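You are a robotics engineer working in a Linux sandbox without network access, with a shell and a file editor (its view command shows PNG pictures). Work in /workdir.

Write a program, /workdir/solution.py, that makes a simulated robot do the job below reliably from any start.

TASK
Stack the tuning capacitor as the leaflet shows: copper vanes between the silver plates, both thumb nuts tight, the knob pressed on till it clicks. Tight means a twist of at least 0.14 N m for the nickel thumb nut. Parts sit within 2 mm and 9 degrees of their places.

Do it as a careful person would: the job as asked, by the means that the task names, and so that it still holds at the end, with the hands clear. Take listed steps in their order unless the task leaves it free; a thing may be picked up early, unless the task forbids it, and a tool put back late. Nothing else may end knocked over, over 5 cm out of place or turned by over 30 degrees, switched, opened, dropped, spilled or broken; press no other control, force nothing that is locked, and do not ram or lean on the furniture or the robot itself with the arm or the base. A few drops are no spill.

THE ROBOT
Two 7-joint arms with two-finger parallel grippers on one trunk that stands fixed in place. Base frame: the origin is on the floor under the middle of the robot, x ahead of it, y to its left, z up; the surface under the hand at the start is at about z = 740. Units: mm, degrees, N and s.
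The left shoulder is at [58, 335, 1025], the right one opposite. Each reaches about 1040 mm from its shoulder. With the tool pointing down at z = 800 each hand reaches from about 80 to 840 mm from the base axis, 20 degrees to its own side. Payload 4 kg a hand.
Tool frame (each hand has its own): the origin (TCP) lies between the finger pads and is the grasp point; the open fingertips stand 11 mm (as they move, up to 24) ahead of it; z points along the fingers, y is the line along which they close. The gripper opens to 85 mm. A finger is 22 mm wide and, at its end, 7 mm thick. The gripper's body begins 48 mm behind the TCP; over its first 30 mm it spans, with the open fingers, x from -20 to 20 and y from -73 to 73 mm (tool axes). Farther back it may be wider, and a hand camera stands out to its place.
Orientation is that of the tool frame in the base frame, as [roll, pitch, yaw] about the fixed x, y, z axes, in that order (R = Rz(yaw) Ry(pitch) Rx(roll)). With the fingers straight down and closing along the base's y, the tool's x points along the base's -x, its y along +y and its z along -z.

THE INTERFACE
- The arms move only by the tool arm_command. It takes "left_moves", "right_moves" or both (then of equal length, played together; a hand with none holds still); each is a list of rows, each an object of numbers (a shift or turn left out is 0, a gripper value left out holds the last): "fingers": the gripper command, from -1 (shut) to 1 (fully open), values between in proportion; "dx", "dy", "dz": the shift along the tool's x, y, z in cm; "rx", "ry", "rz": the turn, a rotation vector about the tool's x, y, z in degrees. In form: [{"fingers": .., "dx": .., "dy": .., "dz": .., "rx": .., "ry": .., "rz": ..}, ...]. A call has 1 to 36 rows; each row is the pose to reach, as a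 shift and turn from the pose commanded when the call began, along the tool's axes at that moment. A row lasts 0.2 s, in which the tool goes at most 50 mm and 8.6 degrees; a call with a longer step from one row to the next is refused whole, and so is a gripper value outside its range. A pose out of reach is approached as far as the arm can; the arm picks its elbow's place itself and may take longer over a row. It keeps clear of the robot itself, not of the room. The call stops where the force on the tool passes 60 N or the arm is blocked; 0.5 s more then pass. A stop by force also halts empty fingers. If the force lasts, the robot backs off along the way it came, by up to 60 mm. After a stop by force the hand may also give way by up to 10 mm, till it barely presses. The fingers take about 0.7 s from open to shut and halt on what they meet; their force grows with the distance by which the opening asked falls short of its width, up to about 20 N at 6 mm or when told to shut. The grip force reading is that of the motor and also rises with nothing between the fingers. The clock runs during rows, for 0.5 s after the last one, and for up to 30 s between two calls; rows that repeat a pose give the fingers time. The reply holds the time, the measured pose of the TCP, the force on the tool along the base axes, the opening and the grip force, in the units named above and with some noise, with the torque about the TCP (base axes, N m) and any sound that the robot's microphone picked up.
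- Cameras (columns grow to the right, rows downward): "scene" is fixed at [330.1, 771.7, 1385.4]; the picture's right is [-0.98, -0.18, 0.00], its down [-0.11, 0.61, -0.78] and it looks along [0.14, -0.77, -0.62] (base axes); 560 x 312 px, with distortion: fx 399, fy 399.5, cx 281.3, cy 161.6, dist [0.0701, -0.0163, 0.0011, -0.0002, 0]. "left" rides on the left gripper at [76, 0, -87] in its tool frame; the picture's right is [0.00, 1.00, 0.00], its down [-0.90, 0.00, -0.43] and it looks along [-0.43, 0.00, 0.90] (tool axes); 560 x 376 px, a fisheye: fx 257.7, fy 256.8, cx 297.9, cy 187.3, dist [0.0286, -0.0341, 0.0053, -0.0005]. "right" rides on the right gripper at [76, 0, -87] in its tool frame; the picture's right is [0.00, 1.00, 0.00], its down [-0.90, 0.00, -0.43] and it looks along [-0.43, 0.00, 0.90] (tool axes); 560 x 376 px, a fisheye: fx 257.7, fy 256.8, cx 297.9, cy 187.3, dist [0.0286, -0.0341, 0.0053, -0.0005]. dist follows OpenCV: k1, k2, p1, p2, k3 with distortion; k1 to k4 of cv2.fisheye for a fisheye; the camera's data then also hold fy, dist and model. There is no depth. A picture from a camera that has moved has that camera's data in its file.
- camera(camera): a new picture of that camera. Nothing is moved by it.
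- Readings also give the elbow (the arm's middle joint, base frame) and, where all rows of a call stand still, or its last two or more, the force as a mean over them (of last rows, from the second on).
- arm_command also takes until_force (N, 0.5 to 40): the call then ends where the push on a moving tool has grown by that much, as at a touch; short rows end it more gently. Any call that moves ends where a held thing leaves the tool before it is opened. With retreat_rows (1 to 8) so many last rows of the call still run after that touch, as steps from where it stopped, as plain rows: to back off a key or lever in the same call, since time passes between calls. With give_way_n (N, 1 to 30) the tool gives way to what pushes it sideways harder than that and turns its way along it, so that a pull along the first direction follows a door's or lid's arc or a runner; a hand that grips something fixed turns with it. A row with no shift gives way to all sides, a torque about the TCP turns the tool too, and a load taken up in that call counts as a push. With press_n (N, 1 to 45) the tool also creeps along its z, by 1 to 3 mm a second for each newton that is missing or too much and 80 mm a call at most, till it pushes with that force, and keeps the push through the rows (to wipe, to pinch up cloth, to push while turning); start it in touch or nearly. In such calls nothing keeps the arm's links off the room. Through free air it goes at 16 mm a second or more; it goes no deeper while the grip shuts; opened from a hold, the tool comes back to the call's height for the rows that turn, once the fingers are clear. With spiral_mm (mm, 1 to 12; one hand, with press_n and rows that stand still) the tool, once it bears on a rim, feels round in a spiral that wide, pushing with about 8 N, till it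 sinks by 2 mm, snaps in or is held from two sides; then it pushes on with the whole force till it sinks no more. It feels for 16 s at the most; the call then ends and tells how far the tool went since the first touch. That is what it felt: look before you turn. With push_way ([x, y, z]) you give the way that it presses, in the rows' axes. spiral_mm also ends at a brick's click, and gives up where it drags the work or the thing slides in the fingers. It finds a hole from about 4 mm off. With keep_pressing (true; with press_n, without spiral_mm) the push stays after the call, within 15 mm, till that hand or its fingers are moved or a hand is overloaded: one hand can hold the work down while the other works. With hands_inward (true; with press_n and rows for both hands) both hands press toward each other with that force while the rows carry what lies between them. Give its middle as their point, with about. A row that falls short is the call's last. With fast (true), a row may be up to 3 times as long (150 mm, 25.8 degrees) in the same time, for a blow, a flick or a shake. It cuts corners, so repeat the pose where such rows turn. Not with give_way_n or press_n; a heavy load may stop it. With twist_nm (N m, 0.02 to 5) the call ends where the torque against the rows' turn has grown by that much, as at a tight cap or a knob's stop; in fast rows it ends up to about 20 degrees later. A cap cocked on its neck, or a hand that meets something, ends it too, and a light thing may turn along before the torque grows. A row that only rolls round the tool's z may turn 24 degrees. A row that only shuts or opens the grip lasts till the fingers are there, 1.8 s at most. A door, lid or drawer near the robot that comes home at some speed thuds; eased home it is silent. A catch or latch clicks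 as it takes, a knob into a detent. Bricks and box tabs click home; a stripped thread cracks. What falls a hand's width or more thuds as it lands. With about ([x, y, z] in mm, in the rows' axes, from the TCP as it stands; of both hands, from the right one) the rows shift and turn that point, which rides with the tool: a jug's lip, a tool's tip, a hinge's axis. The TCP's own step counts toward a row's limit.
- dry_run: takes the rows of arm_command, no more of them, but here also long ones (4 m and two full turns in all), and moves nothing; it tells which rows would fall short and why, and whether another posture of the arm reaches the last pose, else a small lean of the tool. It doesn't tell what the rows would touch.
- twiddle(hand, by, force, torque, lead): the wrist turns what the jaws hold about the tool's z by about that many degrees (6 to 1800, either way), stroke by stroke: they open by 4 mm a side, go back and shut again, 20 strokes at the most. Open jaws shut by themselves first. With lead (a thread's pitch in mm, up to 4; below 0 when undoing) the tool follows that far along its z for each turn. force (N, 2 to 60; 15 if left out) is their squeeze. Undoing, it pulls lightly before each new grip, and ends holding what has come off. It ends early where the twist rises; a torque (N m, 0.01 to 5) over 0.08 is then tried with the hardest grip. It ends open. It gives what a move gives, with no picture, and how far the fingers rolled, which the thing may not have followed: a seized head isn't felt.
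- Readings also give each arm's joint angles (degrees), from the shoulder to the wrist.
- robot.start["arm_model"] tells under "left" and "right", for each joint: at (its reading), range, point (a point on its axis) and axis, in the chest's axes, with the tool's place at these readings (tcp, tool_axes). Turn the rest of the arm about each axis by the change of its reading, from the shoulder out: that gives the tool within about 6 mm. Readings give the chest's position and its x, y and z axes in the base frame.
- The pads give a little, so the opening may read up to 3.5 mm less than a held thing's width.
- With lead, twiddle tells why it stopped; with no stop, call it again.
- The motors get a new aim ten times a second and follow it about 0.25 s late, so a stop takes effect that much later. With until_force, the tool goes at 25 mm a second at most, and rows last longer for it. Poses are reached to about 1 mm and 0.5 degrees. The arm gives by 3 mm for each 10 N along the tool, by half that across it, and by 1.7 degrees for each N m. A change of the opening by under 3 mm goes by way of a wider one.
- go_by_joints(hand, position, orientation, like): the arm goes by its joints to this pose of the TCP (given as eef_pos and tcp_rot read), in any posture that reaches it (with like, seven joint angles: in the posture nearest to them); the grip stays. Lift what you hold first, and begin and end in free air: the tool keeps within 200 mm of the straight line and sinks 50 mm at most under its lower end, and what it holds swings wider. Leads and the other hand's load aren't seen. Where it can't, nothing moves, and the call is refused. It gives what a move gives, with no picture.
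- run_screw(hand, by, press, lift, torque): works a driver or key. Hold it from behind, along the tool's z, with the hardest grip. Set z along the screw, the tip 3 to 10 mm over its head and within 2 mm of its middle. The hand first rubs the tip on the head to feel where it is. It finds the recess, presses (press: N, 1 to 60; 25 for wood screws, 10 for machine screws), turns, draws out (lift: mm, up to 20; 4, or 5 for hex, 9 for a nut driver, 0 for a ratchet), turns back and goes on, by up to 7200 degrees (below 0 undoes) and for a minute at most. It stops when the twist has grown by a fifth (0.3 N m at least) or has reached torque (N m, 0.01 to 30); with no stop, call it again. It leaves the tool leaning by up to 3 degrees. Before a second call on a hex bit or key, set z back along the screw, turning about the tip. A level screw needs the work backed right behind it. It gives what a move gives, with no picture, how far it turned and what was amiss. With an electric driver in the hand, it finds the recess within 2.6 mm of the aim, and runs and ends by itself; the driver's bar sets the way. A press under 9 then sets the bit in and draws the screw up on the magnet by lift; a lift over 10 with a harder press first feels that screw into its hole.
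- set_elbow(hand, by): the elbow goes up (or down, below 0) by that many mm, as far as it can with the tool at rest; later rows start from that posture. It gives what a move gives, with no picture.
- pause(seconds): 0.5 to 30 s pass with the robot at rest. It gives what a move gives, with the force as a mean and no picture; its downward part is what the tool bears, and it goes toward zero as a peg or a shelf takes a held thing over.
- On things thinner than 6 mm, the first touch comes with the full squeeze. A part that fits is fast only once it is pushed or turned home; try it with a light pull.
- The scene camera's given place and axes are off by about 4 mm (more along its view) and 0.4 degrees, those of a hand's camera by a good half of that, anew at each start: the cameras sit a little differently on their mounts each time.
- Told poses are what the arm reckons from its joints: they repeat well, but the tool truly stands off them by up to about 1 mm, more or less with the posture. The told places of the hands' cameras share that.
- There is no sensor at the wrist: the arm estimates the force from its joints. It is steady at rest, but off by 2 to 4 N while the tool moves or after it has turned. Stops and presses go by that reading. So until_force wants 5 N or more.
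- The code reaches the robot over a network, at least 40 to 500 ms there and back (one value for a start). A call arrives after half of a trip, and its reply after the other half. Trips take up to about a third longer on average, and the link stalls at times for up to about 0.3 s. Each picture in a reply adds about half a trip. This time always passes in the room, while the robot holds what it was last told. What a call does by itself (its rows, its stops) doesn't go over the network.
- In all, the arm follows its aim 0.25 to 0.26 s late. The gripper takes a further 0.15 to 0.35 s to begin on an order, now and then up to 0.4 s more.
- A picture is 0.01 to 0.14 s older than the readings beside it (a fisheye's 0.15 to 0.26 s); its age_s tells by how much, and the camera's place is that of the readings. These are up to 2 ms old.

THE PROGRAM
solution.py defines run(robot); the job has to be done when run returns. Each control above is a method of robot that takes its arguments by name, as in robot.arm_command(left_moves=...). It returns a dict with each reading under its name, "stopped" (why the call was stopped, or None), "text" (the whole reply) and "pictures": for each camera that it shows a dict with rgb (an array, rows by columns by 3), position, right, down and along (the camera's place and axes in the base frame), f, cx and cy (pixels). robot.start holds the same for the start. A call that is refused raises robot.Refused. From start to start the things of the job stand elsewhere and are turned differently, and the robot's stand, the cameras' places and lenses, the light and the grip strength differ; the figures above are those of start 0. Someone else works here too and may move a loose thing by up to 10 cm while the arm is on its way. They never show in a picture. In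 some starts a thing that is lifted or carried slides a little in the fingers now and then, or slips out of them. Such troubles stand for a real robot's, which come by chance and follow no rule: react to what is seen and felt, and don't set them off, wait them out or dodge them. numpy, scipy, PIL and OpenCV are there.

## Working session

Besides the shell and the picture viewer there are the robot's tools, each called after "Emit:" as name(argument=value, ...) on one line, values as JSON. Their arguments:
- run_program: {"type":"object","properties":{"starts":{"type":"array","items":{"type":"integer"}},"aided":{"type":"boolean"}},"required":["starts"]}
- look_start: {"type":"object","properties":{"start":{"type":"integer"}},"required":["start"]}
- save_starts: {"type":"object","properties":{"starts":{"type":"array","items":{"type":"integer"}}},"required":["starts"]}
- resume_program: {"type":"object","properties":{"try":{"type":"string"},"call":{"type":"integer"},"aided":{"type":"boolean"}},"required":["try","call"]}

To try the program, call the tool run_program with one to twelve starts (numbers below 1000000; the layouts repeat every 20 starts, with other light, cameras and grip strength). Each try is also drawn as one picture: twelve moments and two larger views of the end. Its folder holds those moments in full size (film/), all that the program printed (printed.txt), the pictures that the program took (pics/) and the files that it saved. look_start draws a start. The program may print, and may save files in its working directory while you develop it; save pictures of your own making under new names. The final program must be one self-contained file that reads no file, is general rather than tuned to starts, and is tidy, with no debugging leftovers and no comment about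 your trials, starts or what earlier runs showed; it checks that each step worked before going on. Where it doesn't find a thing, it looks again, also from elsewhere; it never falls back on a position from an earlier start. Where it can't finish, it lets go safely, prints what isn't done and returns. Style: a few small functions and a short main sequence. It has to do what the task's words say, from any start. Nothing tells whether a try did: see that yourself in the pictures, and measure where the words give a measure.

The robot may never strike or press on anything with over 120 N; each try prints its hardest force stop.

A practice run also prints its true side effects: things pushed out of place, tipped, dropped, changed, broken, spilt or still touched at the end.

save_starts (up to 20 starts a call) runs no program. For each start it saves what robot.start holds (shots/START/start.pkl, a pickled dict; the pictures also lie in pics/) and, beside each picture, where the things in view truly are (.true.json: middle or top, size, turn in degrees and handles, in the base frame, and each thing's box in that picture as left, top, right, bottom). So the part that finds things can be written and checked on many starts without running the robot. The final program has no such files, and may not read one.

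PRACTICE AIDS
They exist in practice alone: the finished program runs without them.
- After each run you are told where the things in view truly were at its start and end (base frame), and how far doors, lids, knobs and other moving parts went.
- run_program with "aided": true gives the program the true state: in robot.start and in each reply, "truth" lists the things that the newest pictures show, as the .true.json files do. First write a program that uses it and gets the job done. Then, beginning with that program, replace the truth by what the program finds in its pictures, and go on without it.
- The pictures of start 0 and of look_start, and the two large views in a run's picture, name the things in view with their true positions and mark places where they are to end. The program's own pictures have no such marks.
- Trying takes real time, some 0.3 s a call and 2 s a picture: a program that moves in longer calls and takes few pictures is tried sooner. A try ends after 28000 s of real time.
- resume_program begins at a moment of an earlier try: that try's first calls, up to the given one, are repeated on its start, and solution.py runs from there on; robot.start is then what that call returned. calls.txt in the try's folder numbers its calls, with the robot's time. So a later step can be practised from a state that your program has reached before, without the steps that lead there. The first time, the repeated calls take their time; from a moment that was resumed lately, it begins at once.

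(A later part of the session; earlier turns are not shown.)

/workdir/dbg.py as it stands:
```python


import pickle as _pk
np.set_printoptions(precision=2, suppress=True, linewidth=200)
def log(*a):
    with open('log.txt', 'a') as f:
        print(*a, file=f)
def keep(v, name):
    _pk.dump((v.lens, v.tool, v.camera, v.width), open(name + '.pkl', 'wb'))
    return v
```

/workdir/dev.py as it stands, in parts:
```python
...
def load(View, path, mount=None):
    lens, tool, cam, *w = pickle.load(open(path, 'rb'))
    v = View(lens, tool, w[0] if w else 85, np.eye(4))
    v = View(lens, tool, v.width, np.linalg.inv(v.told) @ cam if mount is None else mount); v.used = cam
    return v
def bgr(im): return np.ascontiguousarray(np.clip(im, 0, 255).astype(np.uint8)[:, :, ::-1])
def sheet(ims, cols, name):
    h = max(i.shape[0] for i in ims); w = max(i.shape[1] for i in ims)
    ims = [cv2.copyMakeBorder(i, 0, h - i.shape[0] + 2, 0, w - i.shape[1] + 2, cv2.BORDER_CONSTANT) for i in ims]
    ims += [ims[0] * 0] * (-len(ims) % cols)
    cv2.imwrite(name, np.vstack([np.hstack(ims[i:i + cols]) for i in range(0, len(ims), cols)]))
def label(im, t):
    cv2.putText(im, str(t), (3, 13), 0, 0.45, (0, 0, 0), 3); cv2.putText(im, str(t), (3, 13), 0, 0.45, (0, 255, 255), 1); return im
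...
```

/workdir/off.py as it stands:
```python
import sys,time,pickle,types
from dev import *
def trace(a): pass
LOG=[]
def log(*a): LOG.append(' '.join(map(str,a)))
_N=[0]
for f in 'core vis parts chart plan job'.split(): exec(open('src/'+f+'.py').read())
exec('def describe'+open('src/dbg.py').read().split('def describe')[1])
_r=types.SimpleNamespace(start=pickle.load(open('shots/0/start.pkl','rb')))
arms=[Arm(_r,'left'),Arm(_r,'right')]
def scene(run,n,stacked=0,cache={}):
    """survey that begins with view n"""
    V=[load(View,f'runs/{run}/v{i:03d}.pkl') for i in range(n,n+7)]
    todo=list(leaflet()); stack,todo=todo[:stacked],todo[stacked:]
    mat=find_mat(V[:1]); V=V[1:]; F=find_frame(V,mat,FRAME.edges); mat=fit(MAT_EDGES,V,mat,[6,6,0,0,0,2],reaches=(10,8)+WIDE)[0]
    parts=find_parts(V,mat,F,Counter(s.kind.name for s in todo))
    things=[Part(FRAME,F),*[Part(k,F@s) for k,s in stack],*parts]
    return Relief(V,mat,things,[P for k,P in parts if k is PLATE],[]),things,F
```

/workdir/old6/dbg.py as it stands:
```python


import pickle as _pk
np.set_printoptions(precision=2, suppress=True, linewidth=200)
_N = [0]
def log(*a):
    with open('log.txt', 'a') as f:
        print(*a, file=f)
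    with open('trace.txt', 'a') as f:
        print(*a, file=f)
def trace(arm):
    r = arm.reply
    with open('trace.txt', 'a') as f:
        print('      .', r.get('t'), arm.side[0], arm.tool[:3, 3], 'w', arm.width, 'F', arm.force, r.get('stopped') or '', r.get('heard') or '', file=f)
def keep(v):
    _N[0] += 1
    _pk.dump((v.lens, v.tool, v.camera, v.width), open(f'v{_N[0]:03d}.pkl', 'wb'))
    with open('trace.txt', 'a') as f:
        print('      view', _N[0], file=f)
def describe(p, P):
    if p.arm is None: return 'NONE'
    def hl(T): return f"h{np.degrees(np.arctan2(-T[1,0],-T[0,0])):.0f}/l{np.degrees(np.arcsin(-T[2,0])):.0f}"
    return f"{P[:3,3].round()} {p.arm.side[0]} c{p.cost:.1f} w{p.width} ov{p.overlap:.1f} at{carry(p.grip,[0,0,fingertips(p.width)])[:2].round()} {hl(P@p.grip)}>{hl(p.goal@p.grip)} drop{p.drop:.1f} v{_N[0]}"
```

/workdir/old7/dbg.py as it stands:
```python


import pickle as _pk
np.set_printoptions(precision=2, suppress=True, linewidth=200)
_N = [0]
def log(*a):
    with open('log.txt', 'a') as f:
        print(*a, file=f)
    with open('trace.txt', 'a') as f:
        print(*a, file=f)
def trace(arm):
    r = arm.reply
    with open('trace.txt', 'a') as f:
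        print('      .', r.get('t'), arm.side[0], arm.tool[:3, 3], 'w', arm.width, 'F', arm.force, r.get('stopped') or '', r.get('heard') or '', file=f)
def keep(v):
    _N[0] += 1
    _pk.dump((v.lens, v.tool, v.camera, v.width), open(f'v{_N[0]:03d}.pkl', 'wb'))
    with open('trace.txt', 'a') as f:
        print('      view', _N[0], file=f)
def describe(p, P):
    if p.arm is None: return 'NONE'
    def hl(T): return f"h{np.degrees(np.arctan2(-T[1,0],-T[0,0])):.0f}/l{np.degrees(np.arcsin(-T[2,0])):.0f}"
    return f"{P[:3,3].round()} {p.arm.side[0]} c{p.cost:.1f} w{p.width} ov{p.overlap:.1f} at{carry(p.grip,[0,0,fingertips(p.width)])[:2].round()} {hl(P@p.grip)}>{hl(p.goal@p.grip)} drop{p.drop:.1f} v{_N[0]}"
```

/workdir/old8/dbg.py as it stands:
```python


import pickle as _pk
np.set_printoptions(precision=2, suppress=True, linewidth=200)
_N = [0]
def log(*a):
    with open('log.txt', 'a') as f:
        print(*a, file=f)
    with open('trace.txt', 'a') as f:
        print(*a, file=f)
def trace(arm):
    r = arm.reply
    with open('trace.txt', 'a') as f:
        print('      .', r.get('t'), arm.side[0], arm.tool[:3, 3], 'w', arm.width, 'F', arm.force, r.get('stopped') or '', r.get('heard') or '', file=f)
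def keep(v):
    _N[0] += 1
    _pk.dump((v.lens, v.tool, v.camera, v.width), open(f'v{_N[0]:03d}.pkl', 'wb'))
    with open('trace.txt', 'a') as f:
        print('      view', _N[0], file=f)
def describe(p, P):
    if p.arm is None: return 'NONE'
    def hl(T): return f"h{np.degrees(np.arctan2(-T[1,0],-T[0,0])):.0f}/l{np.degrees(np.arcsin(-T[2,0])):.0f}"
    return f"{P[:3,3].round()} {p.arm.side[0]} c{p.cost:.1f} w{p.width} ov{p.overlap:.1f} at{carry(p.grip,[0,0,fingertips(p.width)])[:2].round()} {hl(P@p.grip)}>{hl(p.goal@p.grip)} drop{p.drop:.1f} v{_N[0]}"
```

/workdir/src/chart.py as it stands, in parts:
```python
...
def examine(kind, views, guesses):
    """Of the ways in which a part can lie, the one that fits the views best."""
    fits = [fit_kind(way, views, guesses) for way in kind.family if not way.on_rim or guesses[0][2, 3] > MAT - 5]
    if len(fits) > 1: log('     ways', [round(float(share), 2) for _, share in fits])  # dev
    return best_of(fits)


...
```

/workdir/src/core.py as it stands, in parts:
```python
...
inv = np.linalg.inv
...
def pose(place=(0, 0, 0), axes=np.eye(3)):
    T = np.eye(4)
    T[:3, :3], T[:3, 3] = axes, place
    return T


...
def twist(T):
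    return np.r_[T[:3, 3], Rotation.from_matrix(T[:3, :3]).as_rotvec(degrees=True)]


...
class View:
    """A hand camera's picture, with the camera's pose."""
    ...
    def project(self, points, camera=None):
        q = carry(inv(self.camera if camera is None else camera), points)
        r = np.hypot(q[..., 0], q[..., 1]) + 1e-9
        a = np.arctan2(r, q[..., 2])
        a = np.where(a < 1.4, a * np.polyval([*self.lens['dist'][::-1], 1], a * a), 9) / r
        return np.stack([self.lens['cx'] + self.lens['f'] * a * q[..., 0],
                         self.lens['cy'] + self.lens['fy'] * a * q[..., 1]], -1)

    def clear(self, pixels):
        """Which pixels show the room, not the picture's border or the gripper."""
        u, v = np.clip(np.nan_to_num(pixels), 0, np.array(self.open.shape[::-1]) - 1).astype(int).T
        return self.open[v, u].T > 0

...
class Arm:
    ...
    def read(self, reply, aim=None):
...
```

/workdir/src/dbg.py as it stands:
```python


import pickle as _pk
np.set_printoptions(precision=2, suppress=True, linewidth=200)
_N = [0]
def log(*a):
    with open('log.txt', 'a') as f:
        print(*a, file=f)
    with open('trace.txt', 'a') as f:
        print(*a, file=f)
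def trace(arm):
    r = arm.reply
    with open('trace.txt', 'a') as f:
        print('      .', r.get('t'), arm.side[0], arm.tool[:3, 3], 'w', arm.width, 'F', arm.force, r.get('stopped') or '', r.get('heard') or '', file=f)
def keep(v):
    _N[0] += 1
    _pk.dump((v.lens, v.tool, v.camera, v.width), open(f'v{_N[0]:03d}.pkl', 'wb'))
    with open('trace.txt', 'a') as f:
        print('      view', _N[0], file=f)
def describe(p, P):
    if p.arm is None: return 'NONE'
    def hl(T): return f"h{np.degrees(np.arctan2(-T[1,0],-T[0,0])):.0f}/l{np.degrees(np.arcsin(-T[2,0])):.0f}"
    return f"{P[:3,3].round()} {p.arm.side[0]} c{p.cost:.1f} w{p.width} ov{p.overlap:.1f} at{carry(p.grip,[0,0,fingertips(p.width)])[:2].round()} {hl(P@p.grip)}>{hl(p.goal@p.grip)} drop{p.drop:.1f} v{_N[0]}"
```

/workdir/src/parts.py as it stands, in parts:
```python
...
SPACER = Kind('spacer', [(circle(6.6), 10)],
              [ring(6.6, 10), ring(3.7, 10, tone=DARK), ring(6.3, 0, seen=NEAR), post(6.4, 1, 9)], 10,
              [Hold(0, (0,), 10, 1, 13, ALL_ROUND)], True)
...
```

Emit:
run_program(starts=[122,124,125,127,128,129,131,132,134,137,138,139])

```text
start 122: the program ran to its end; ended at 1542 s after 953 calls; force stops 0; side effects: none; picture: runs/043_start122/film.png
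truly, at the start (base frame, mm): capacitor frame middle [456.0, 85.0, 802.0], turned -90.0 degrees; fixed plate middle [325.0, 280.0, 761.0], turned -90.0 degrees; brass spacer middle [234.0, 320.0, 746.0], turned -29.0 degrees; brass spacer middle [577.0, -10.0, 756.0], turned -160.0 degrees; copper moving vane middle [326.0, -120.0, 757.0], turned -90.0 degrees; fixed plate middle [395.0, 280.0, 761.0], turned -90.0 degrees; brass spacer middle [239.0, -71.0, 745.0], turned -27.0 degrees; brass spacer middle [272.0, 205.0, 756.0], turned -109.0 degrees; copper moving vane middle [414.0, -120.0, 757.0], turned -90.0 degrees; fixed plate middle [465.0, 280.0, 761.0], turned -90.0 degrees; brass spacer middle [466.0, 183.0, 756.0], turned -33.0 degrees; brass spacer middle [525.0, -53.0, 756.0], turned 66.0 degrees; copper moving vane middle [502.0, -120.0, 757.0], turned -90.0 degrees; fixed plate middle [535.0, 280.0, 761.0], turned -90.0 degrees; brass spacer middle [257.0, 274.0, 746.0], turned -71.0 degrees; brass spacer middle [545.0, -23.0, 756.0], turned 87.0 degrees
truly, at the end (base frame, mm): capacitor frame middle [456.0, 85.0, 802.0], turned -90.0 degrees; fixed plate middle [473.0, 85.0, 818.0], turned -90.0 degrees; brass spacer middle [234.0, 320.0, 746.0], turned -29.0 degrees; copper moving vane middle [459.0, 85.0, 817.0], turned -90.0 degrees; fixed plate middle [473.0, 85.0, 795.0], turned -90.0 degrees; brass spacer middle [471.0, 131.0, 812.0], turned -95.0 degrees; copper moving vane middle [459.0, 85.0, 806.0], turned -90.0 degrees; fixed plate middle [473.0, 85.0, 784.0], turned -90.0 degrees; copper moving vane middle [459.0, 85.0, 794.0], turned -90.0 degrees; fixed plate middle [473.0, 86.0, 806.0], turned -90.0 degrees; brass spacer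 middle [471.0, 130.0, 823.0], turned 23.0 degrees; top plate middle [571.0, 103.0, 764.0], turned -99.0 degrees; nickel thumb nut middle [307.0, -27.0, 757.0], turned -90.0 degrees; nickel thumb nut middle [363.0, -27.0, 757.0], turned -90.0 degrees; skirted knob middle [465.0, -33.0, 761.0], turned -90.0 degrees; blue t-shirt middle [472.0, 538.0, 788.0], its own corners (two of the hem, then the upper outer ends) [[464.0, 632.0, 748.0], [491.0, 528.0, 746.0], [343.0, 618.0, 756.0], [532.0, 608.0, 745.0]], the middle of its top edge [440.0, 427.0, 748.0], 12% lying open
Step 15: the spacer is not where it was
Step 15: the spacer is not where it was
Step 15: the spacer is not where it was
Step 15: the spacer is not where it was
Step 15: the spacer is not where it was
Step 15: the spacer is not where it was
Step 15: the spacer is not where it was
Step 15: the spacer is not where it was
Step 15: the spacer is not where it was
Step 15: the spacer is not where it was
Step 15: the spacer is not where it was
Step 15: the spacer is not where it was
Not done: spacer, top plate, thumb nut, thumb nut, knob

start 124: the program ran to its end; ended at 1941 s after 883 calls; force stops 0; side effects: none; picture: runs/043_start124/film.png
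truly, at the start (base frame, mm): capacitor frame middle [456.0, 85.0, 802.0], turned -90.0 degrees; fixed plate middle [325.0, 280.0, 761.0], turned -90.0 degrees; brass spacer middle [303.0, 34.0, 756.0], turned -34.0 degrees; brass spacer middle [622.0, 151.0, 745.0], turned -158.0 degrees; copper moving vane middle [326.0, -120.0, 757.0], turned -90.0 degrees; fixed plate middle [395.0, 280.0, 761.0], turned -90.0 degrees; brass spacer middle [251.0, -120.0, 745.0], turned -116.0 degrees; brass spacer middle [626.0, 353.0, 745.0], turned -31.0 degrees; copper moving vane middle [414.0, -120.0, 757.0], turned -90.0 degrees; fixed plate middle [465.0, 280.0, 761.0], turned -90.0 degrees; brass spacer middle [471.0, 204.0, 756.0], turned -106.0 degrees; brass spacer middle [275.0, 85.0, 756.0], turned 24.0 degrees; copper moving vane middle [502.0, -120.0, 757.0], turned -90.0 degrees; fixed plate middle [535.0, 280.0, 761.0], turned -90.0 degrees; brass spacer middle [613.0, -70.0, 745.0], turned -22.0 degrees; brass spacer middle [586.0, 279.0, 756.0], turned 71.0 degrees
truly, at the end (base frame, mm): capacitor frame middle [456.0, 87.0, 802.0], turned -91.0 degrees; fixed plate middle [473.0, 87.0, 818.0], turned -91.0 degrees; fixed plate middle [474.0, 87.0, 795.0], turned -91.0 degrees; fixed plate middle [473.0, 87.0, 784.0], turned -91.0 degrees; copper moving vane middle [460.0, 87.0, 794.0], turned -91.0 degrees; fixed plate middle [473.0, 87.0, 806.0], turned -91.0 degrees; top plate middle [456.0, 87.0, 833.0], turned -92.0 degrees; nickel thumb nut middle [470.0, 42.0, 841.0], turned -165.0 degrees; nickel thumb nut middle [472.0, 132.0, 841.0], turned -148.0 degrees; skirted knob middle [443.0, 88.0, 853.0], turned -91.0 degrees; blue t-shirt middle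 [472.0, 538.0, 788.0], its own corners (two of the hem, then the upper outer ends) [[464.0, 632.0, 748.0], [491.0, 528.0, 746.0], [343.0, 618.0, 756.0], [532.0, 608.0, 745.0]], the middle of its top edge [440.0, 427.0, 748.0], 12% lying open; folded blue t-shirt middle [434.0, -364.0, 769.0], turned -89.0 degrees; wash basket middle [450.0, 530.0, 765.0], turned -180.0 degrees; folded blue t-shirt middle [451.0, -359.0, 749.0], turned -91.0 degrees
Step 2: the spacer is not where it was
The capacitor is stacked.

start 125: the program ran to its end; ended at 2011 s after 1102 calls; force stops 0; side effects: none; picture: runs/043_start125/film.png
truly, at the start (base frame, mm): capacitor frame middle [456.0, 85.0, 802.0], turned -90.0 degrees; fixed plate middle [325.0, 280.0, 761.0], turned -90.0 degrees; brass spacer middle [330.0, 28.0, 756.0], turned 34.0 degrees; brass spacer middle [610.0, 166.0, 745.0], turned -71.0 degrees; copper moving vane middle [326.0, -120.0, 757.0], turned -90.0 degrees; fixed plate middle [395.0, 280.0, 761.0], turned -90.0 degrees; brass spacer middle [279.0, 91.0, 756.0], turned 87.0 degrees; brass spacer middle [385.0, 182.0, 756.0], turned -72.0 degrees; copper moving vane middle [414.0, -120.0, 757.0], turned -90.0 degrees; fixed plate middle [465.0, 280.0, 761.0], turned -90.0 degrees; brass spacer middle [275.0, 19.0, 756.0], turned 38.0 degrees; brass spacer middle [593.0, 2.0, 756.0], turned 33.0 degrees; copper moving vane middle [502.0, -120.0, 757.0], turned -90.0 degrees; fixed plate middle [535.0, 280.0, 761.0], turned -90.0 degrees; brass spacer middle [475.0, 178.0, 756.0], turned -156.0 degrees; brass spacer middle [242.0, 199.0, 745.0], turned 43.0 degrees
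truly, at the end (base frame, mm): capacitor frame middle [456.0, 85.0, 802.0], turned -90.0 degrees; fixed plate middle [473.0, 85.0, 818.0], turned -90.0 degrees; brass spacer middle [470.0, 130.0, 801.0], turned 34.0 degrees; brass spacer middle [471.0, 130.0, 812.0], turned -53.0 degrees; copper moving vane middle [459.0, 85.0, 817.0], turned -90.0 degrees; fixed plate middle [473.0, 85.0, 795.0], turned -90.0 degrees; copper moving vane middle [459.0, 85.0, 806.0], turned -90.0 degrees; fixed plate middle [473.0, 85.0, 784.0], turned -90.0 degrees; copper moving vane middle [459.0, 85.0, 794.0], turned -90.0 degrees; fixed plate middle [473.0, 85.0, 806.0], turned -90.0 degrees; brass spacer middle [471.0, 130.0, 789.0], turned 173.0 degrees; top plate middle [455.0, 86.0, 833.0], turned -90.0 degrees; nickel thumb nut middle [471.0, 130.0, 841.0], turned -36.0 degrees; skirted knob middle [465.0, -33.0, 761.0], turned -90.0 degrees; blue t-shirt middle [473.0, 538.0, 788.0], its own corners (two of the hem, then the upper outer ends) [[464.0, 632.0, 748.0], [492.0, 528.0, 746.0], [343.0, 618.0, 756.0], [532.0, 607.0, 745.0]], the middle of its top edge [440.0, 427.0, 748.0], 12% lying open; folded blue t-shirt middle [434.0, -364.0, 769.0], turned -89.0 degrees
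Step 18: the thumb nut slipped out of the fingers
Step 18: the thumb nut lay too close to something and was pushed clear
Step 18: the thumb nut lay too close to something and was pushed clear
Step 18: the thumb nut lay too close to something and was pushed clear
Step 18: the thumb nut lay too close to something and was pushed clear
Step 18: the thumb nut lay too close to something and was pushed clear
Step 18: the thumb nut lay too close to something and was pushed clear
Step 18: the thumb nut lay too close to something and was pushed clear
Step 18: the thumb nut lay too close to something and was pushed clear
Step 18: the thumb nut lay too close to something and was pushed clear
Step 18: the thumb nut lay too close to something and was pushed clear
Step 18: the thumb nut lay too close to something and was pushed clear
Not done: thumb nut, knob

start 127: the program ran to its end; ended at 1609 s after 903 calls; force stops 0; side effects: none; picture: runs/043_start127/film.png
truly, at the start (base frame, mm): capacitor frame middle [456.0, 35.0, 802.0], turned -90.0 degrees; fixed plate middle [325.0, 230.0, 761.0], turned -90.0 degrees; brass spacer middle [250.0, -23.0, 745.0], turned -23.0 degrees; brass spacer middle [310.0, 68.0, 756.0], turned -137.0 degrees; copper moving vane middle [326.0, -170.0, 757.0], turned -90.0 degrees; fixed plate middle [395.0, 230.0, 761.0], turned -90.0 degrees; brass spacer middle [504.0, 325.0, 745.0], turned 94.0 degrees; brass spacer middle [525.0, 131.0, 756.0], turned 25.0 degrees; copper moving vane middle [414.0, -170.0, 757.0], turned -90.0 degrees; fixed plate middle [465.0, 230.0, 761.0], turned -90.0 degrees; brass spacer middle [243.0, 191.0, 745.0], turned -72.0 degrees; brass spacer middle [308.0, 131.0, 756.0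], turned 131.0 degrees; copper moving vane middle [502.0, -170.0, 757.0], turned -90.0 degrees; fixed plate middle [535.0, 230.0, 761.0], turned -90.0 degrees; brass spacer middle [235.0, 64.0, 745.0], turned -11.0 degrees; brass spacer middle [615.0, 46.0, 745.0], turned -14.0 degrees
truly, at the end (base frame, mm): capacitor frame middle [456.0, 35.0, 802.0], turned -90.0 degrees; fixed plate middle [473.0, 35.0, 818.0], turned -90.0 degrees; copper moving vane middle [460.0, 35.0, 817.0], turned -90.0 degrees; fixed plate middle [473.0, 35.0, 795.0], turned -90.0 degrees; copper moving vane middle [460.0, 35.0, 806.0], turned -90.0 degrees; fixed plate middle [473.0, 35.0, 784.0], turned -90.0 degrees; copper moving vane middle [460.0, 35.0, 794.0], turned -90.0 degrees; fixed plate middle [473.0, 35.0, 806.0], turned -90.0 degrees; top plate middle [456.0, 35.0, 833.0], turned -90.0 degrees; nickel thumb nut middle [471.0, -10.0, 841.0], turned -156.0 degrees; nickel thumb nut middle [471.0, 80.0, 841.0], turned -36.0 degrees; skirted knob middle [443.0, 35.0, 853.0], turned -90.0 degrees; blue t-shirt middle [472.0, 488.0, 788.0], its own corners (two of the hem, then the upper outer ends) [[464.0, 582.0, 748.0], [492.0, 478.0, 746.0], [343.0, 568.0, 756.0], [532.0, 558.0, 745.0]], the middle of its top edge [440.0, 377.0, 748.0], 12% lying open; folded blue t-shirt middle [434.0, -414.0, 769.0], turned -89.0 degrees; wash basket middle [450.0, 480.0, 765.0], turned -180.0 degrees; folded blue t-shirt middle [451.0, -409.0, 749.0], turned -91.0 degrees
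The capacitor is stacked.

start 128: the program ran to its end; ended at 1727 s after 852 calls; force stops 0; side effects: none; picture: runs/043_start128/film.png
truly, at the start (base frame, mm): capacitor frame middle [456.0, 85.0, 802.0], turned -90.0 degrees; fixed plate middle [325.0, 280.0, 761.0], turned -90.0 degrees; brass spacer middle [485.0, 355.0, 756.0], turned 88.0 degrees; brass spacer middle [612.0, 324.0, 745.0], turned 72.0 degrees; copper moving vane middle [326.0, -120.0, 757.0], turned -90.0 degrees; fixed plate middle [395.0, 280.0, 761.0], turned -90.0 degrees; brass spacer middle [252.0, 346.0, 745.0], turned 107.0 degrees; brass spacer middle [279.0, 183.0, 756.0], turned 104.0 degrees; copper moving vane middle [414.0, -120.0, 757.0], turned -90.0 degrees; fixed plate middle [465.0, 280.0, 761.0], turned -90.0 degrees; brass spacer middle [613.0, 225.0, 745.0], turned -23.0 degrees; brass spacer middle [580.0, 270.0, 756.0], turned -166.0 degrees; copper moving vane middle [502.0, -120.0, 757.0], turned -90.0 degrees; fixed plate middle [535.0, 280.0, 761.0], turned -90.0 degrees; brass spacer middle [553.0, -88.0, 756.0], turned -116.0 degrees; brass spacer middle [246.0, -130.0, 745.0], turned 103.0 degrees
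truly, at the end (base frame, mm): capacitor frame middle [456.0, 85.0, 802.0], turned -90.0 degrees; fixed plate middle [473.0, 85.0, 818.0], turned -90.0 degrees; copper moving vane middle [459.0, 85.0, 817.0], turned -90.0 degrees; copper moving vane middle [459.0, 85.0, 794.0], turned -90.0 degrees; top plate middle [455.0, 85.0, 833.0], turned -90.0 degrees; nickel thumb nut middle [471.0, 40.0, 841.0], turned -140.0 degrees; nickel thumb nut middle [471.0, 130.0, 841.0], turned -133.0 degrees; skirted knob middle [443.0, 85.0, 853.0], turned -90.0 degrees; blue t-shirt middle [472.0, 538.0, 788.0], its own corners (two of the hem, then the upper outer ends) [[464.0, 632.0, 748.0], [491.0, 528.0, 746.0], [343.0, 618.0, 756.0], [532.0, 608.0, 745.0]], the middle of its top edge [440.0, 427.0, 748.0], 12% lying open; folded blue t-shirt middle [434.0, -364.0, 769.0], turned -89.0 degrees; wash basket middle [450.0, 530.0, 765.0], turned -180.0 degrees; folded blue t-shirt middle [451.0, -359.0, 749.0], turned -91.0 degrees
The capacitor is stacked.

start 129: the program ran to its end; ended at 1712 s after 910 calls; force stops 0; side effects: none; picture: runs/043_start129/film.png
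truly, at the start (base frame, mm): capacitor frame middle [561.0, 138.0, 802.0], turned -91.0 degrees; fixed plate middle [432.0, 334.0, 761.0], turned -91.0 degrees; brass spacer middle [447.0, 173.0, 756.0], turned 71.0 degrees; brass spacer middle [574.0, 230.0, 756.0], turned -5.0 degrees; copper moving vane middle [419.0, -62.0, 757.0], turned 25.0 degrees; fixed plate middle [502.0, 333.0, 761.0], turned -91.0 degrees; brass spacer middle [360.0, 28.0, 746.0], turned -97.0 degrees; brass spacer middle [746.0, 341.0, 746.0], turned 91.0 degrees; copper moving vane middle [518.0, -67.0, 757.0], turned -91.0 degrees; fixed plate middle [572.0, 333.0, 761.0], turned -91.0 degrees; brass spacer middle [344.0, 270.0, 745.0], turned -153.0 degrees; brass spacer middle [357.0, 160.0, 745.0], turned 116.0 degrees; copper moving vane middle [606.0, -68.0, 757.0], turned -91.0 degrees; fixed plate middle [642.0, 332.0, 761.0], turned -91.0 degrees; brass spacer middle [506.0, 25.0, 756.0], turned -101.0 degrees; brass spacer middle [689.0, 288.0, 756.0], turned 53.0 degrees
truly, at the end (base frame, mm): capacitor frame middle [561.0, 138.0, 802.0], turned -91.0 degrees; fixed plate middle [578.0, 137.0, 818.0], turned -91.0 degrees; copper moving vane middle [565.0, 137.0, 817.0], turned -93.0 degrees; fixed plate middle [578.0, 137.0, 795.0], turned -91.0 degrees; copper moving vane middle [565.0, 138.0, 806.0], turned -91.0 degrees; fixed plate middle [578.0, 137.0, 784.0], turned -91.0 degrees; copper moving vane middle [564.0, 138.0, 794.0], turned -90.0 degrees; fixed plate middle [578.0, 137.0, 806.0], turned -91.0 degrees; top plate middle [561.0, 138.0, 833.0], turned -91.0 degrees; nickel thumb nut middle [576.0, 92.0, 841.0], turned 164.0 degrees; nickel thumb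 nut middle [577.0, 182.0, 841.0], turned -153.0 degrees; skirted knob middle [548.0, 138.0, 853.0], turned -91.0 degrees; blue t-shirt middle [572.0, 588.0, 787.0], its own corners (two of the hem, then the upper outer ends) [[564.0, 683.0, 748.0], [591.0, 578.0, 746.0], [443.0, 668.0, 756.0], [632.0, 658.0, 745.0]], the middle of its top edge [540.0, 478.0, 748.0], 12% lying open; wash basket middle [550.0, 580.0, 765.0], turned -180.0 degrees; folded blue t-shirt middle [534.0, -314.0, 769.0], turned -89.0 degrees; folded blue t-shirt middle [551.0, -309.0, 749.0], turned -91.0 degrees
The capacitor is stacked.

start 131: the program ran to its end; ended at 1823 s after 894 calls; force stops 0; side effects: none; picture: runs/043_start131/film.png
truly, at the start (base frame, mm): capacitor frame middle [429.0, 93.0, 802.0], turned 90.0 degrees; fixed plate middle [318.0, 237.0, 761.0], turned -90.0 degrees; brass spacer middle [289.0, -15.0, 756.0], turned 81.0 degrees; brass spacer middle [622.0, -36.0, 745.0], turned -119.0 degrees; copper moving vane middle [318.0, -163.0, 757.0], turned -90.0 degrees; fixed plate middle [388.0, 237.0, 761.0], turned -90.0 degrees; brass spacer middle [237.0, -163.0, 745.0], turned 21.0 degrees; brass spacer middle [536.0, -41.0, 756.0], turned -125.0 degrees; copper moving vane middle [406.0, -163.0, 757.0], turned -90.0 degrees; fixed plate middle [458.0, 237.0, 761.0], turned -90.0 degrees; brass spacer middle [264.0, -84.0, 756.0], turned -9.0 degrees; brass spacer middle [620.0, 48.0, 745.0], turned 53.0 degrees; copper moving vane middle [494.0, -163.0, 757.0], turned -90.0 degrees; fixed plate middle [528.0, 237.0, 761.0], turned -90.0 degrees; brass spacer middle [510.0, 136.0, 756.0], turned 92.0 degrees; brass spacer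 middle [551.0, 139.0, 756.0], turned 78.0 degrees
truly, at the end (base frame, mm): capacitor frame middle [429.0, 93.0, 802.0], turned 90.0 degrees; fixed plate middle [412.0, 94.0, 818.0], turned 89.0 degrees; copper moving vane middle [425.0, 93.0, 817.0], turned 90.0 degrees; fixed plate middle [411.0, 93.0, 795.0], turned 90.0 degrees; fixed plate middle [412.0, 93.0, 784.0], turned 90.0 degrees; brass spacer middle [414.0, 48.0, 824.0], turned 83.0 degrees; fixed plate middle [412.0, 93.0, 806.0], turned 89.0 degrees; top plate middle [429.0, 93.0, 833.0], turned 90.0 degrees; nickel thumb nut middle [414.0, 138.0, 841.0], turned -178.0 degrees; nickel thumb nut middle [413.0, 48.0, 841.0], turned -155.0 degrees; skirted knob middle [442.0, 93.0, 853.0], turned -90.0 degrees; blue t-shirt middle [472.0, 488.0, 788.0], its own corners (two of the hem, then the upper outer ends) [[464.0, 582.0, 748.0], [492.0, 478.0, 746.0], [343.0, 568.0, 756.0], [532.0, 558.0, 745.0]], the middle of its top edge [440.0, 377.0, 748.0], 12% lying open; folded blue t-shirt middle [434.0, -414.0, 769.0], turned -89.0 degrees; wash basket middle [450.0, 480.0, 765.0], turned -180.0 degrees; folded blue t-shirt middle [451.0, -409.0, 749.0], turned -91.0 degrees
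Step 10: the spacer is not where it was
The capacitor is stacked.

start 132: the program ran to its end; ended at 1820 s after 939 calls; force stops 0; side effects: none; picture: runs/043_start132/film.png
truly, at the start (base frame, mm): capacitor frame middle [456.0, 35.0, 802.0], turned -90.0 degrees; fixed plate middle [325.0, 230.0, 761.0], turned -90.0 degrees; brass spacer middle [360.0, 146.0, 756.0], turned 98.0 degrees; brass spacer middle [256.0, -122.0, 745.0], turned 96.0 degrees; copper moving vane middle [326.0, -170.0, 757.0], turned -90.0 degrees; fixed plate middle [395.0, 230.0, 761.0], turned -90.0 degrees; brass spacer middle [380.0, 42.0, 756.0], turned 19.0 degrees; brass spacer middle [234.0, 65.0, 745.0], turned -145.0 degrees; copper moving vane middle [414.0, -170.0, 757.0], turned -90.0 degrees; fixed plate middle [465.0, 230.0, 761.0], turned -90.0 degrees; brass spacer middle [254.0, -172.0, 745.0], turned -123.0 degrees; brass spacer middle [628.0, 120.0, 745.0], turned 46.0 degrees; copper moving vane middle [502.0, -170.0, 757.0], turned -90.0 degrees; fixed plate middle [535.0, 230.0, 761.0], turned -90.0 degrees; brass spacer middle [248.0, 263.0, 745.0], turned -120.0 degrees; brass spacer middle [259.0, -41.0, 745.0], turned -94.0 degrees
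truly, at the end (base frame, mm): capacitor frame middle [456.0, 35.0, 802.0], turned -90.0 degrees; fixed plate middle [473.0, 36.0, 818.0], turned -90.0 degrees; copper moving vane middle [459.0, 35.0, 806.0], turned -90.0 degrees; copper moving vane middle [460.0, 35.0, 817.0], turned -89.0 degrees; copper moving vane middle [460.0, 35.0, 794.0], turned -90.0 degrees; top plate middle [455.0, 35.0, 833.0], turned -90.0 degrees; nickel thumb nut middle [471.0, -10.0, 841.0], turned -129.0 degrees; nickel thumb nut middle [471.0, 80.0, 841.0], turned -129.0 degrees; skirted knob middle [443.0, 35.0, 853.0], turned -89.0 degrees; blue t-shirt middle [473.0, 488.0, 788.0], its own corners (two of the hem, then the upper outer ends) [[464.0, 582.0, 748.0], [492.0, 478.0, 746.0], [343.0, 568.0, 756.0], [532.0, 557.0, 745.0]], the middle of its top edge [440.0, 377.0, 748.0], 12% lying open; folded blue t-shirt middle [434.0, -414.0, 769.0], turned -89.0 degrees; wash basket middle [450.0, 480.0, 765.0], turned 180.0 degrees; folded blue t-shirt middle [451.0, -409.0, 749.0], turned -91.0 degrees
Step 8: the copper vane slipped out of the fingers
The capacitor is stacked.

start 134: the program ran to its end; ended at 1967 s after 991 calls; force stops 0; side effects: none; picture: runs/043_start134/film.png
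truly, at the start (base frame, mm): capacitor frame middle [506.0, 135.0, 802.0], turned -90.0 degrees; fixed plate middle [375.0, 330.0, 761.0], turned -90.0 degrees; brass spacer middle [598.0, 48.0, 756.0], turned -124.0 degrees; brass spacer middle [528.0, 250.0, 756.0], turned -153.0 degrees; copper moving vane middle [376.0, -70.0, 757.0], turned -90.0 degrees; fixed plate middle [445.0, 330.0, 761.0], turned -90.0 degrees; brass spacer middle [657.0, 236.0, 746.0], turned 90.0 degrees; brass spacer middle [627.0, 275.0, 756.0], turned -77.0 degrees; copper moving vane middle [464.0, -70.0, 757.0], turned -90.0 degrees; fixed plate middle [515.0, 330.0, 761.0], turned -90.0 degrees; brass spacer middle [617.0, -64.0, 756.0], turned -110.0 degrees; brass spacer middle [330.0, 332.0, 756.0], turned -150.0 degrees; copper moving vane middle [552.0, -70.0, 757.0], turned -90.0 degrees; fixed plate middle [585.0, 330.0, 761.0], turned -90.0 degrees; brass spacer middle [330.0, -72.0, 756.0], turned -107.0 degrees; brass spacer middle [300.0, 309.0, 745.0], turned 38.0 degrees
truly, at the end (base frame, mm): capacitor frame middle [506.0, 135.0, 802.0], turned -90.0 degrees; fixed plate middle [523.0, 135.0, 818.0], turned -90.0 degrees; brass spacer middle [521.0, 180.0, 789.0], turned -154.0 degrees; copper moving vane middle [510.0, 135.0, 817.0], turned -90.0 degrees; fixed plate middle [523.0, 135.0, 795.0], turned -90.0 degrees; brass spacer middle [522.0, 180.0, 801.0], turned -77.0 degrees; copper moving vane middle [509.0, 135.0, 806.0], turned -90.0 degrees; fixed plate middle [523.0, 135.0, 784.0], turned -90.0 degrees; brass spacer middle [522.0, 180.0, 812.0], turned -144.0 degrees; copper moving vane middle [509.0, 135.0, 794.0], turned -90.0 degrees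; fixed plate middle [523.0, 135.0, 806.0], turned -90.0 degrees; top plate middle [505.0, 135.0, 833.0], turned -90.0 degrees; nickel thumb nut middle [521.0, 90.0, 841.0], turned -138.0 degrees; nickel thumb nut middle [521.0, 180.0, 841.0], turned -136.0 degrees; skirted knob middle [493.0, 135.0, 853.0], turned -90.0 degrees; blue t-shirt middle [522.0, 588.0, 788.0], its own corners (two of the hem, then the upper outer ends) [[514.0, 682.0, 748.0], [541.0, 578.0, 746.0], [393.0, 669.0, 756.0], [582.0, 658.0, 745.0]], the middle of its top edge [490.0, 477.0, 748.0], 12% lying open
Step 4: the copper vane is not where it was
Step 8: the copper vane slipped out of the fingers
Step 8: the copper vane slipped out of the fingers
The capacitor is stacked.

start 137: the program ran to its end; ended at 1884 s after 877 calls; force stops 0; side effects: none; picture: runs/043_start137/film.png
truly, at the start (base frame, mm): capacitor frame middle [456.0, -15.0, 802.0], turned -90.0 degrees; fixed plate middle [325.0, 180.0, 761.0], turned -90.0 degrees; brass spacer middle [289.0, 104.0, 756.0], turned 30.0 degrees; brass spacer middle [407.0, -120.0, 756.0], turned -106.0 degrees; copper moving vane middle [326.0, -220.0, 757.0], turned -90.0 degrees; fixed plate middle [395.0, 180.0, 761.0], turned -90.0 degrees; brass spacer middle [350.0, -29.0, 756.0], turned 21.0 degrees; brass spacer middle [282.0, 171.0, 756.0], turned -146.0 degrees; copper moving vane middle [414.0, -220.0, 757.0], turned -90.0 degrees; fixed plate middle [465.0, 180.0, 761.0], turned -90.0 degrees; brass spacer middle [576.0, 120.0, 756.0], turned 42.0 degrees; brass spacer middle [338.0, 81.0, 756.0], turned -2.0 degrees; copper moving vane middle [502.0, -220.0, 757.0], turned -90.0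 degrees; fixed plate middle [535.0, 180.0, 761.0], turned -90.0 degrees; brass spacer middle [625.0, -138.0, 745.0], turned -99.0 degrees; brass spacer middle [367.0, 31.0, 756.0], turned 93.0 degrees
truly, at the end (base frame, mm): capacitor frame middle [456.0, -15.0, 802.0], turned -90.0 degrees; fixed plate middle [473.0, -15.0, 818.0], turned -90.0 degrees; copper moving vane middle [460.0, -15.0, 817.0], turned -90.0 degrees; copper moving vane middle [459.0, -15.0, 806.0], turned -90.0 degrees; fixed plate middle [473.0, -15.0, 784.0], turned -90.0 degrees; copper moving vane middle [459.0, -15.0, 794.0], turned -90.0 degrees; top plate middle [455.0, -15.0, 833.0], turned -90.0 degrees; nickel thumb nut middle [471.0, -60.0, 841.0], turned 23.0 degrees; nickel thumb nut middle [471.0, 30.0, 841.0], turned -152.0 degrees; skirted knob middle [443.0, -15.0, 853.0], turned -90.0 degrees; blue t-shirt middle [472.0, 438.0, 788.0], its own corners (two of the hem, then the upper outer ends) [[464.0, 532.0, 748.0], [492.0, 428.0, 746.0], [343.0, 518.0, 756.0], [532.0, 508.0, 745.0]], the middle of its top edge [440.0, 327.0, 748.0], 12% lying open; folded blue t-shirt middle [434.0, -464.0, 769.0], turned -89.0 degrees; folded blue t-shirt middle [451.0, -459.0, 749.0], turned -91.0 degrees; wash basket middle [450.0, 430.0, 765.0], turned -180.0 degrees
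The capacitor is stacked.

start 138: the program ran to its end; ended at 2499 s after 1063 calls; force stops 0; side effects: none; picture: runs/043_start138/film.png
truly, at the start (base frame, mm): capacitor frame middle [525.0, 91.0, 802.0], turned -163.0 degrees; fixed plate middle [525.0, 280.0, 761.0], turned -90.0 degrees; brass spacer middle [473.0, 230.0, 756.0], turned -1.0 degrees; brass spacer middle [782.0, 192.0, 756.0], turned 127.0 degrees; copper moving vane middle [526.0, -120.0, 757.0], turned -90.0 degrees; fixed plate middle [595.0, 280.0, 761.0], turned -90.0 degrees; brass spacer middle [462.0, 260.0, 746.0], turned -61.0 degrees; copper moving vane middle [614.0, -120.0, 757.0], turned -90.0 degrees; fixed plate middle [665.0, 280.0, 761.0], turned -90.0 degrees; brass spacer middle [640.0, 176.0, 756.0], turned -86.0 degrees; copper moving vane middle [702.0, -120.0, 757.0], turned -90.0 degrees; fixed plate middle [735.0, 280.0, 761.0], turned -90.0 degrees; brass spacer middle [441.0, -73.0, 745.0], turned 54.0 degrees; brass spacer middle [448.0, 327.0, 745.0], turned 16.0 degrees; top plate middle [753.0, 85.0, 764.0], turned -90.0 degrees; nickel thumb nut middle [507.0, -27.0, 757.0], turned -90.0 degrees
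truly, at the end (base frame, mm): capacitor frame middle [525.0, 91.0, 802.0], turned -163.0 degrees; fixed plate middle [530.0, 74.0, 784.0], turned -163.0 degrees; copper moving vane middle [526.0, 88.0, 794.0], turned -163.0 degrees; fixed plate middle [530.0, 74.0, 795.0], turned -163.0 degrees; copper moving vane middle [526.0, 87.0, 806.0], turned -163.0 degrees; fixed plate middle [531.0, 74.0, 806.0], turned -163.0 degrees; copper moving vane middle [526.0, 87.0, 817.0], turned -163.0 degrees; fixed plate middle [530.0, 74.0, 818.0], turned -164.0 degrees; top plate middle [525.0, 91.0, 833.0], turned -164.0 degrees; nickel thumb nut middle [573.0, 89.0, 841.0], turned -138.0 degrees; nickel thumb nut middle [487.0, 63.0, 841.0], turned -89.0 degrees; skirted knob middle [522.0, 103.0, 853.0], turned -88.0 degrees; folded blue t-shirt middle [634.0, -364.0, 769.0], turned -89.0 degrees; blue t-shirt middle [672.0, 538.0, 788.0], its own corners (two of the hem, then the upper outer ends) [[664.0, 633.0, 748.0], [691.0, 528.0, 746.0], [543.0, 619.0, 756.0], [732.0, 608.0, 745.0]], the middle of its top edge [640.0, 428.0, 748.0], 12% lying open; wash basket middle [650.0, 530.0, 765.0], turned -180.0 degrees; folded blue t-shirt middle [651.0, -359.0, 749.0], turned -91.0 degrees
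Step 1: the silver plate is not on its seat
Step 11: the spacer is not where it was
Step 13: the silver plate is not on its seat
Step 16: the top plate slipped out of the fingers
The capacitor is stacked.

start 139: the program ran to its end; ended at 1953 s after 880 calls; force stops 0; side effects: none; picture: runs/043_start139/film.png
truly, at the start (base frame, mm): capacitor frame middle [456.0, 85.0, 802.0], turned -90.0 degrees; fixed plate middle [325.0, 280.0, 761.0], turned -90.0 degrees; brass spacer middle [236.0, 207.0, 745.0], turned 72.0 degrees; brass spacer middle [610.0, 195.0, 745.0], turned 158.0 degrees; copper moving vane middle [309.0, -96.0, 757.0], turned 34.0 degrees; fixed plate middle [395.0, 280.0, 761.0], turned -90.0 degrees; brass spacer middle [586.0, 0.0, 756.0], turned 134.0 degrees; brass spacer middle [344.0, 177.0, 756.0], turned -120.0 degrees; copper moving vane middle [414.0, -120.0, 757.0], turned -90.0 degrees; fixed plate middle [465.0, 280.0, 761.0], turned -90.0 degrees; brass spacer middle [516.0, 200.0, 756.0], turned 50.0 degrees; brass spacer middle [240.0, -10.0, 745.0], turned -120.0 degrees; copper moving vane middle [502.0, -120.0, 757.0], turned -90.0 degrees; fixed plate middle [535.0, 280.0, 761.0], turned -90.0 degrees; brass spacer middle [306.0, 114.0, 756.0], turned 99.0 degrees; brass spacer middle [510.0, -41.0, 756.0], turned -18.0 degrees
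truly, at the end (base frame, mm): capacitor frame middle [456.0, 85.0, 802.0], turned -90.0 degrees; fixed plate middle [472.0, 85.0, 818.0], turned -90.0 degrees; copper moving vane middle [459.0, 85.0, 817.0], turned -91.0 degrees; fixed plate middle [473.0, 85.0, 795.0], turned -90.0 degrees; brass spacer middle [470.0, 129.0, 812.0], turned 129.0 degrees; brass spacer middle [470.0, 130.0, 801.0], turned -158.0 degrees; copper moving vane middle [459.0, 85.0, 806.0], turned -90.0 degrees; fixed plate middle [473.0, 85.0, 784.0], turned -90.0 degrees; brass spacer middle [470.0, 130.0, 789.0], turned 51.0 degrees; copper moving vane middle [459.0, 85.0, 794.0], turned -90.0 degrees; fixed plate middle [473.0, 85.0, 806.0], turned -90.0 degrees; top plate middle [455.0, 85.0, 833.0], turned -90.0 degrees; nickel thumb nut middle [471.0, 40.0, 841.0], turned -155.0 degrees; nickel thumb nut middle [471.0, 130.0, 841.0], turned -151.0 degrees; skirted knob middle [443.0, 85.0, 853.0], turned -90.0 degrees; blue t-shirt middle [473.0, 538.0, 788.0], its own corners (two of the hem, then the upper outer ends) [[464.0, 632.0, 748.0], [492.0, 528.0, 746.0], [343.0, 618.0, 756.0], [532.0, 607.0, 745.0]], the middle of its top edge [440.0, 427.0, 748.0], 12% lying open
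Step 5: the silver plate is not on its seat
The capacitor is stacked.
```

```bash
cd /workdir; d=runs/043_start122; ls $d/pics | wc -l; tail -22 $d/calls.txt | cut -c1-150; ls $d/pics | tail -8 | tr '\n' ' '; cat $d/pics/$(ls $d/pics | grep json | tail -1) | tr -d ' \n' | cut -c1-500; echo; d=runs/043_start125; ls $d/pics | tail -4 | tr '\n' ' '; grep -n "thud\|left the tool" $d/calls.txt | cut -c1-200; tail -24 $d/calls.txt | cut -c1-150
```

```text
478
932 1507.6 s camera
933 1509.7 s go_by_joints
934 1511.0 s arm_command
935 1511.1 s camera
936 1513.4 s go_by_joints
937 1514.6 s arm_command
938 1514.7 s camera
939 1516.7 s go_by_joints
940 1517.9 s arm_command
941 1518.1 s camera
942 1520.7 s go_by_joints
943 1522.0 s arm_command
944 1522.1 s camera
945 1528.8 s arm_command
946 1530.9 s go_by_joints
947 1532.2 s arm_command
948 1532.3 s camera
949 1536.1 s go_by_joints
950 1537.3 s arm_command
951 1537.4 s camera
952 1541.0 s go_by_joints
953 1541.8 s go_by_joints
990_left.json 990_left.png 993_left.json 993_left.png 996_left.json 996_left.png 999_left.json 999_left.png {"position":[521.5,109.2,1035.6],"right":[-0.0001,-1.0,-0.0032],"down":[-0.9834,-0.0005,0.1811],"along":[-0.1811,0.0031,-0.9834],"f":257.7,"cx":297.9,"cy":187.3,"fy":256.8,"dist":[0.0286,-0.0341,0.0053,-0.0005],"model":"fisheye","age_s":0.162}

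996_left.json 996_left.png 999_left.json 999_left.png 1077 1961.6 s go_by_joints
1078 1962.8 s arm_command
1079 1962.9 s camera
1080 1965.0 s go_by_joints
1081 1966.2 s arm_command
1082 1966.3 s camera
1083 1968.6 s go_by_joints
1084 1969.8 s arm_command
1085 1969.9 s camera
1086 1971.9 s go_by_joints
1087 1973.1 s arm_command
1088 1973.2 s camera
1089 1975.8 s go_by_joints
1090 1977.0 s arm_command
1091 1977.1 s camera
1092 1992.9 s go_by_joints
1093 1994.7 s arm_command
1094 2000.1 s arm_command
1095 2002.1 s arm_command
1096 2003.6 s arm_command
1097 2004.8 s arm_command
1098 2006.2 s arm_command
1099 2010.3 s go_by_joints
1100 2011.4 s go_by_joints
```

```bash
cd /workdir; cat > t5.py <<'E'
exec(open('off.py').read())
import glob,json,os
np.set_printoptions(precision=2,suppress=True)
def pics(d): return sorted((f for f in glob.glob(f'runs/{d}/pics/*_left.png')+glob.glob(f'runs/{d}/pics/*_right.png')),key=lambda f:int(os.path.basename(f).split('_')[0]))
def pv(f,width=85):
    j=json.load(open(f[:-3]+'json')); j['rgb']=cv2.imread(f)[...,::-1].copy()
    cam=pose(j['position'],Rotation.from_matrix(np.c_[j['right'],j['down'],j['along']]).as_matrix())
    local=pose([76,0,-87],Rotation.from_matrix(np.c_[[0,1,0],[-0.9,0,-0.43],[-0.43,0,0.9]]).as_matrix())
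    return View(j,cam@inv(local),width,np.eye(4))
if __name__=='__main__':
    A=pics('043_start122'); B=pics('043_start125'); print(len(A),len(B))
    for f in A[-27:]:
        v=pv(f); LOG.clear(); p,s=examine(SPACER,[v],[pose([235,320,740])]); 
        c=v.project(np.array([[235,320,746.]]))
        if v.clear(c)[0]: print(os.path.basename(f)[:4],v.camera[:3,3].round(),c[0].round(),p.kind.tip,twist(p.pose)[[0,1,5]],round(s,2),LOG[-1:] )
    ims=[label(bgr(pv(f).rgb),os.path.basename(f)) for f in A[-2:]+B[-6:-2]]
    sheet(ims,3,'v/s.png')
E
python t5.py
```

```text
238 242
925_ [ 455.   33. 1165.] [155. 257.] 56 [234.78 323.92  50.02] 0.99 ['     brassy 0.2 0.43 0.99']
928_ [ 334.  230. 1035.] [224. 224.] 56 [234.29 321.48  60.38] 0.89 ['     brassy 0.34 0.98 0.89']
931_ [ 302.   62. 1035.] [113. 197.] 56 [235.62 322.37 129.74] 0.99 ['     brassy 0.27 0.35 0.99']
934_ [ 302. -128. 1035.] [ 44. 195.] 56 [236.19 323.62 124.35] 0.73 ['     brassy 0.45 0.87 0.73']
947_ [329. 267. 962.] [298. 102.] 56 [233.3  319.16  59.18] 0.81 ['     brassy 0.37 1.0 0.81']
957_ [ 374.  276. 1034.] [263. 255.] 56 [233.62 321.29  60.98] 0.65 ['     brassy 0.3 0.98 0.65']
960_ [ 374.   86. 1035.] [133. 246.] 56 [234.66 322.74  49.65] 0.98 ['     brassy 0.27 0.27 0.98']
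963_ [ 374. -104. 1035.] [ 57. 235.] 56 [236.24 323.75 131.59] 0.71 ['     brassy 0.39 0.83 0.71']
977_ [330. 267. 962.] [298. 102.] 56 [233.75 319.    59.26] 0.73 ['     brassy 0.36 1.0 0.73']
987_ [ 344.  259. 1035.] [248. 234.] 56 [233.83 321.16  60.04] 0.94 ['     brassy 0.36 0.98 0.94']
990_ [ 302.  110. 1035.] [138. 196.] 56 [235.4  322.02  79.28] 0.0 ['     brassy 0.24 0.19 1.0']
993_ [ 302.  -80. 1035.] [ 57. 194.] 56 [236.12 323.9  128.78] 0.83 ['     brassy 0.37 0.83 0.83']
1006 [329. 267. 962.] [298. 103.] 56 [233.78 319.42  59.29] 0.79 ['     brassy 0.37 1.0 0.79']
```

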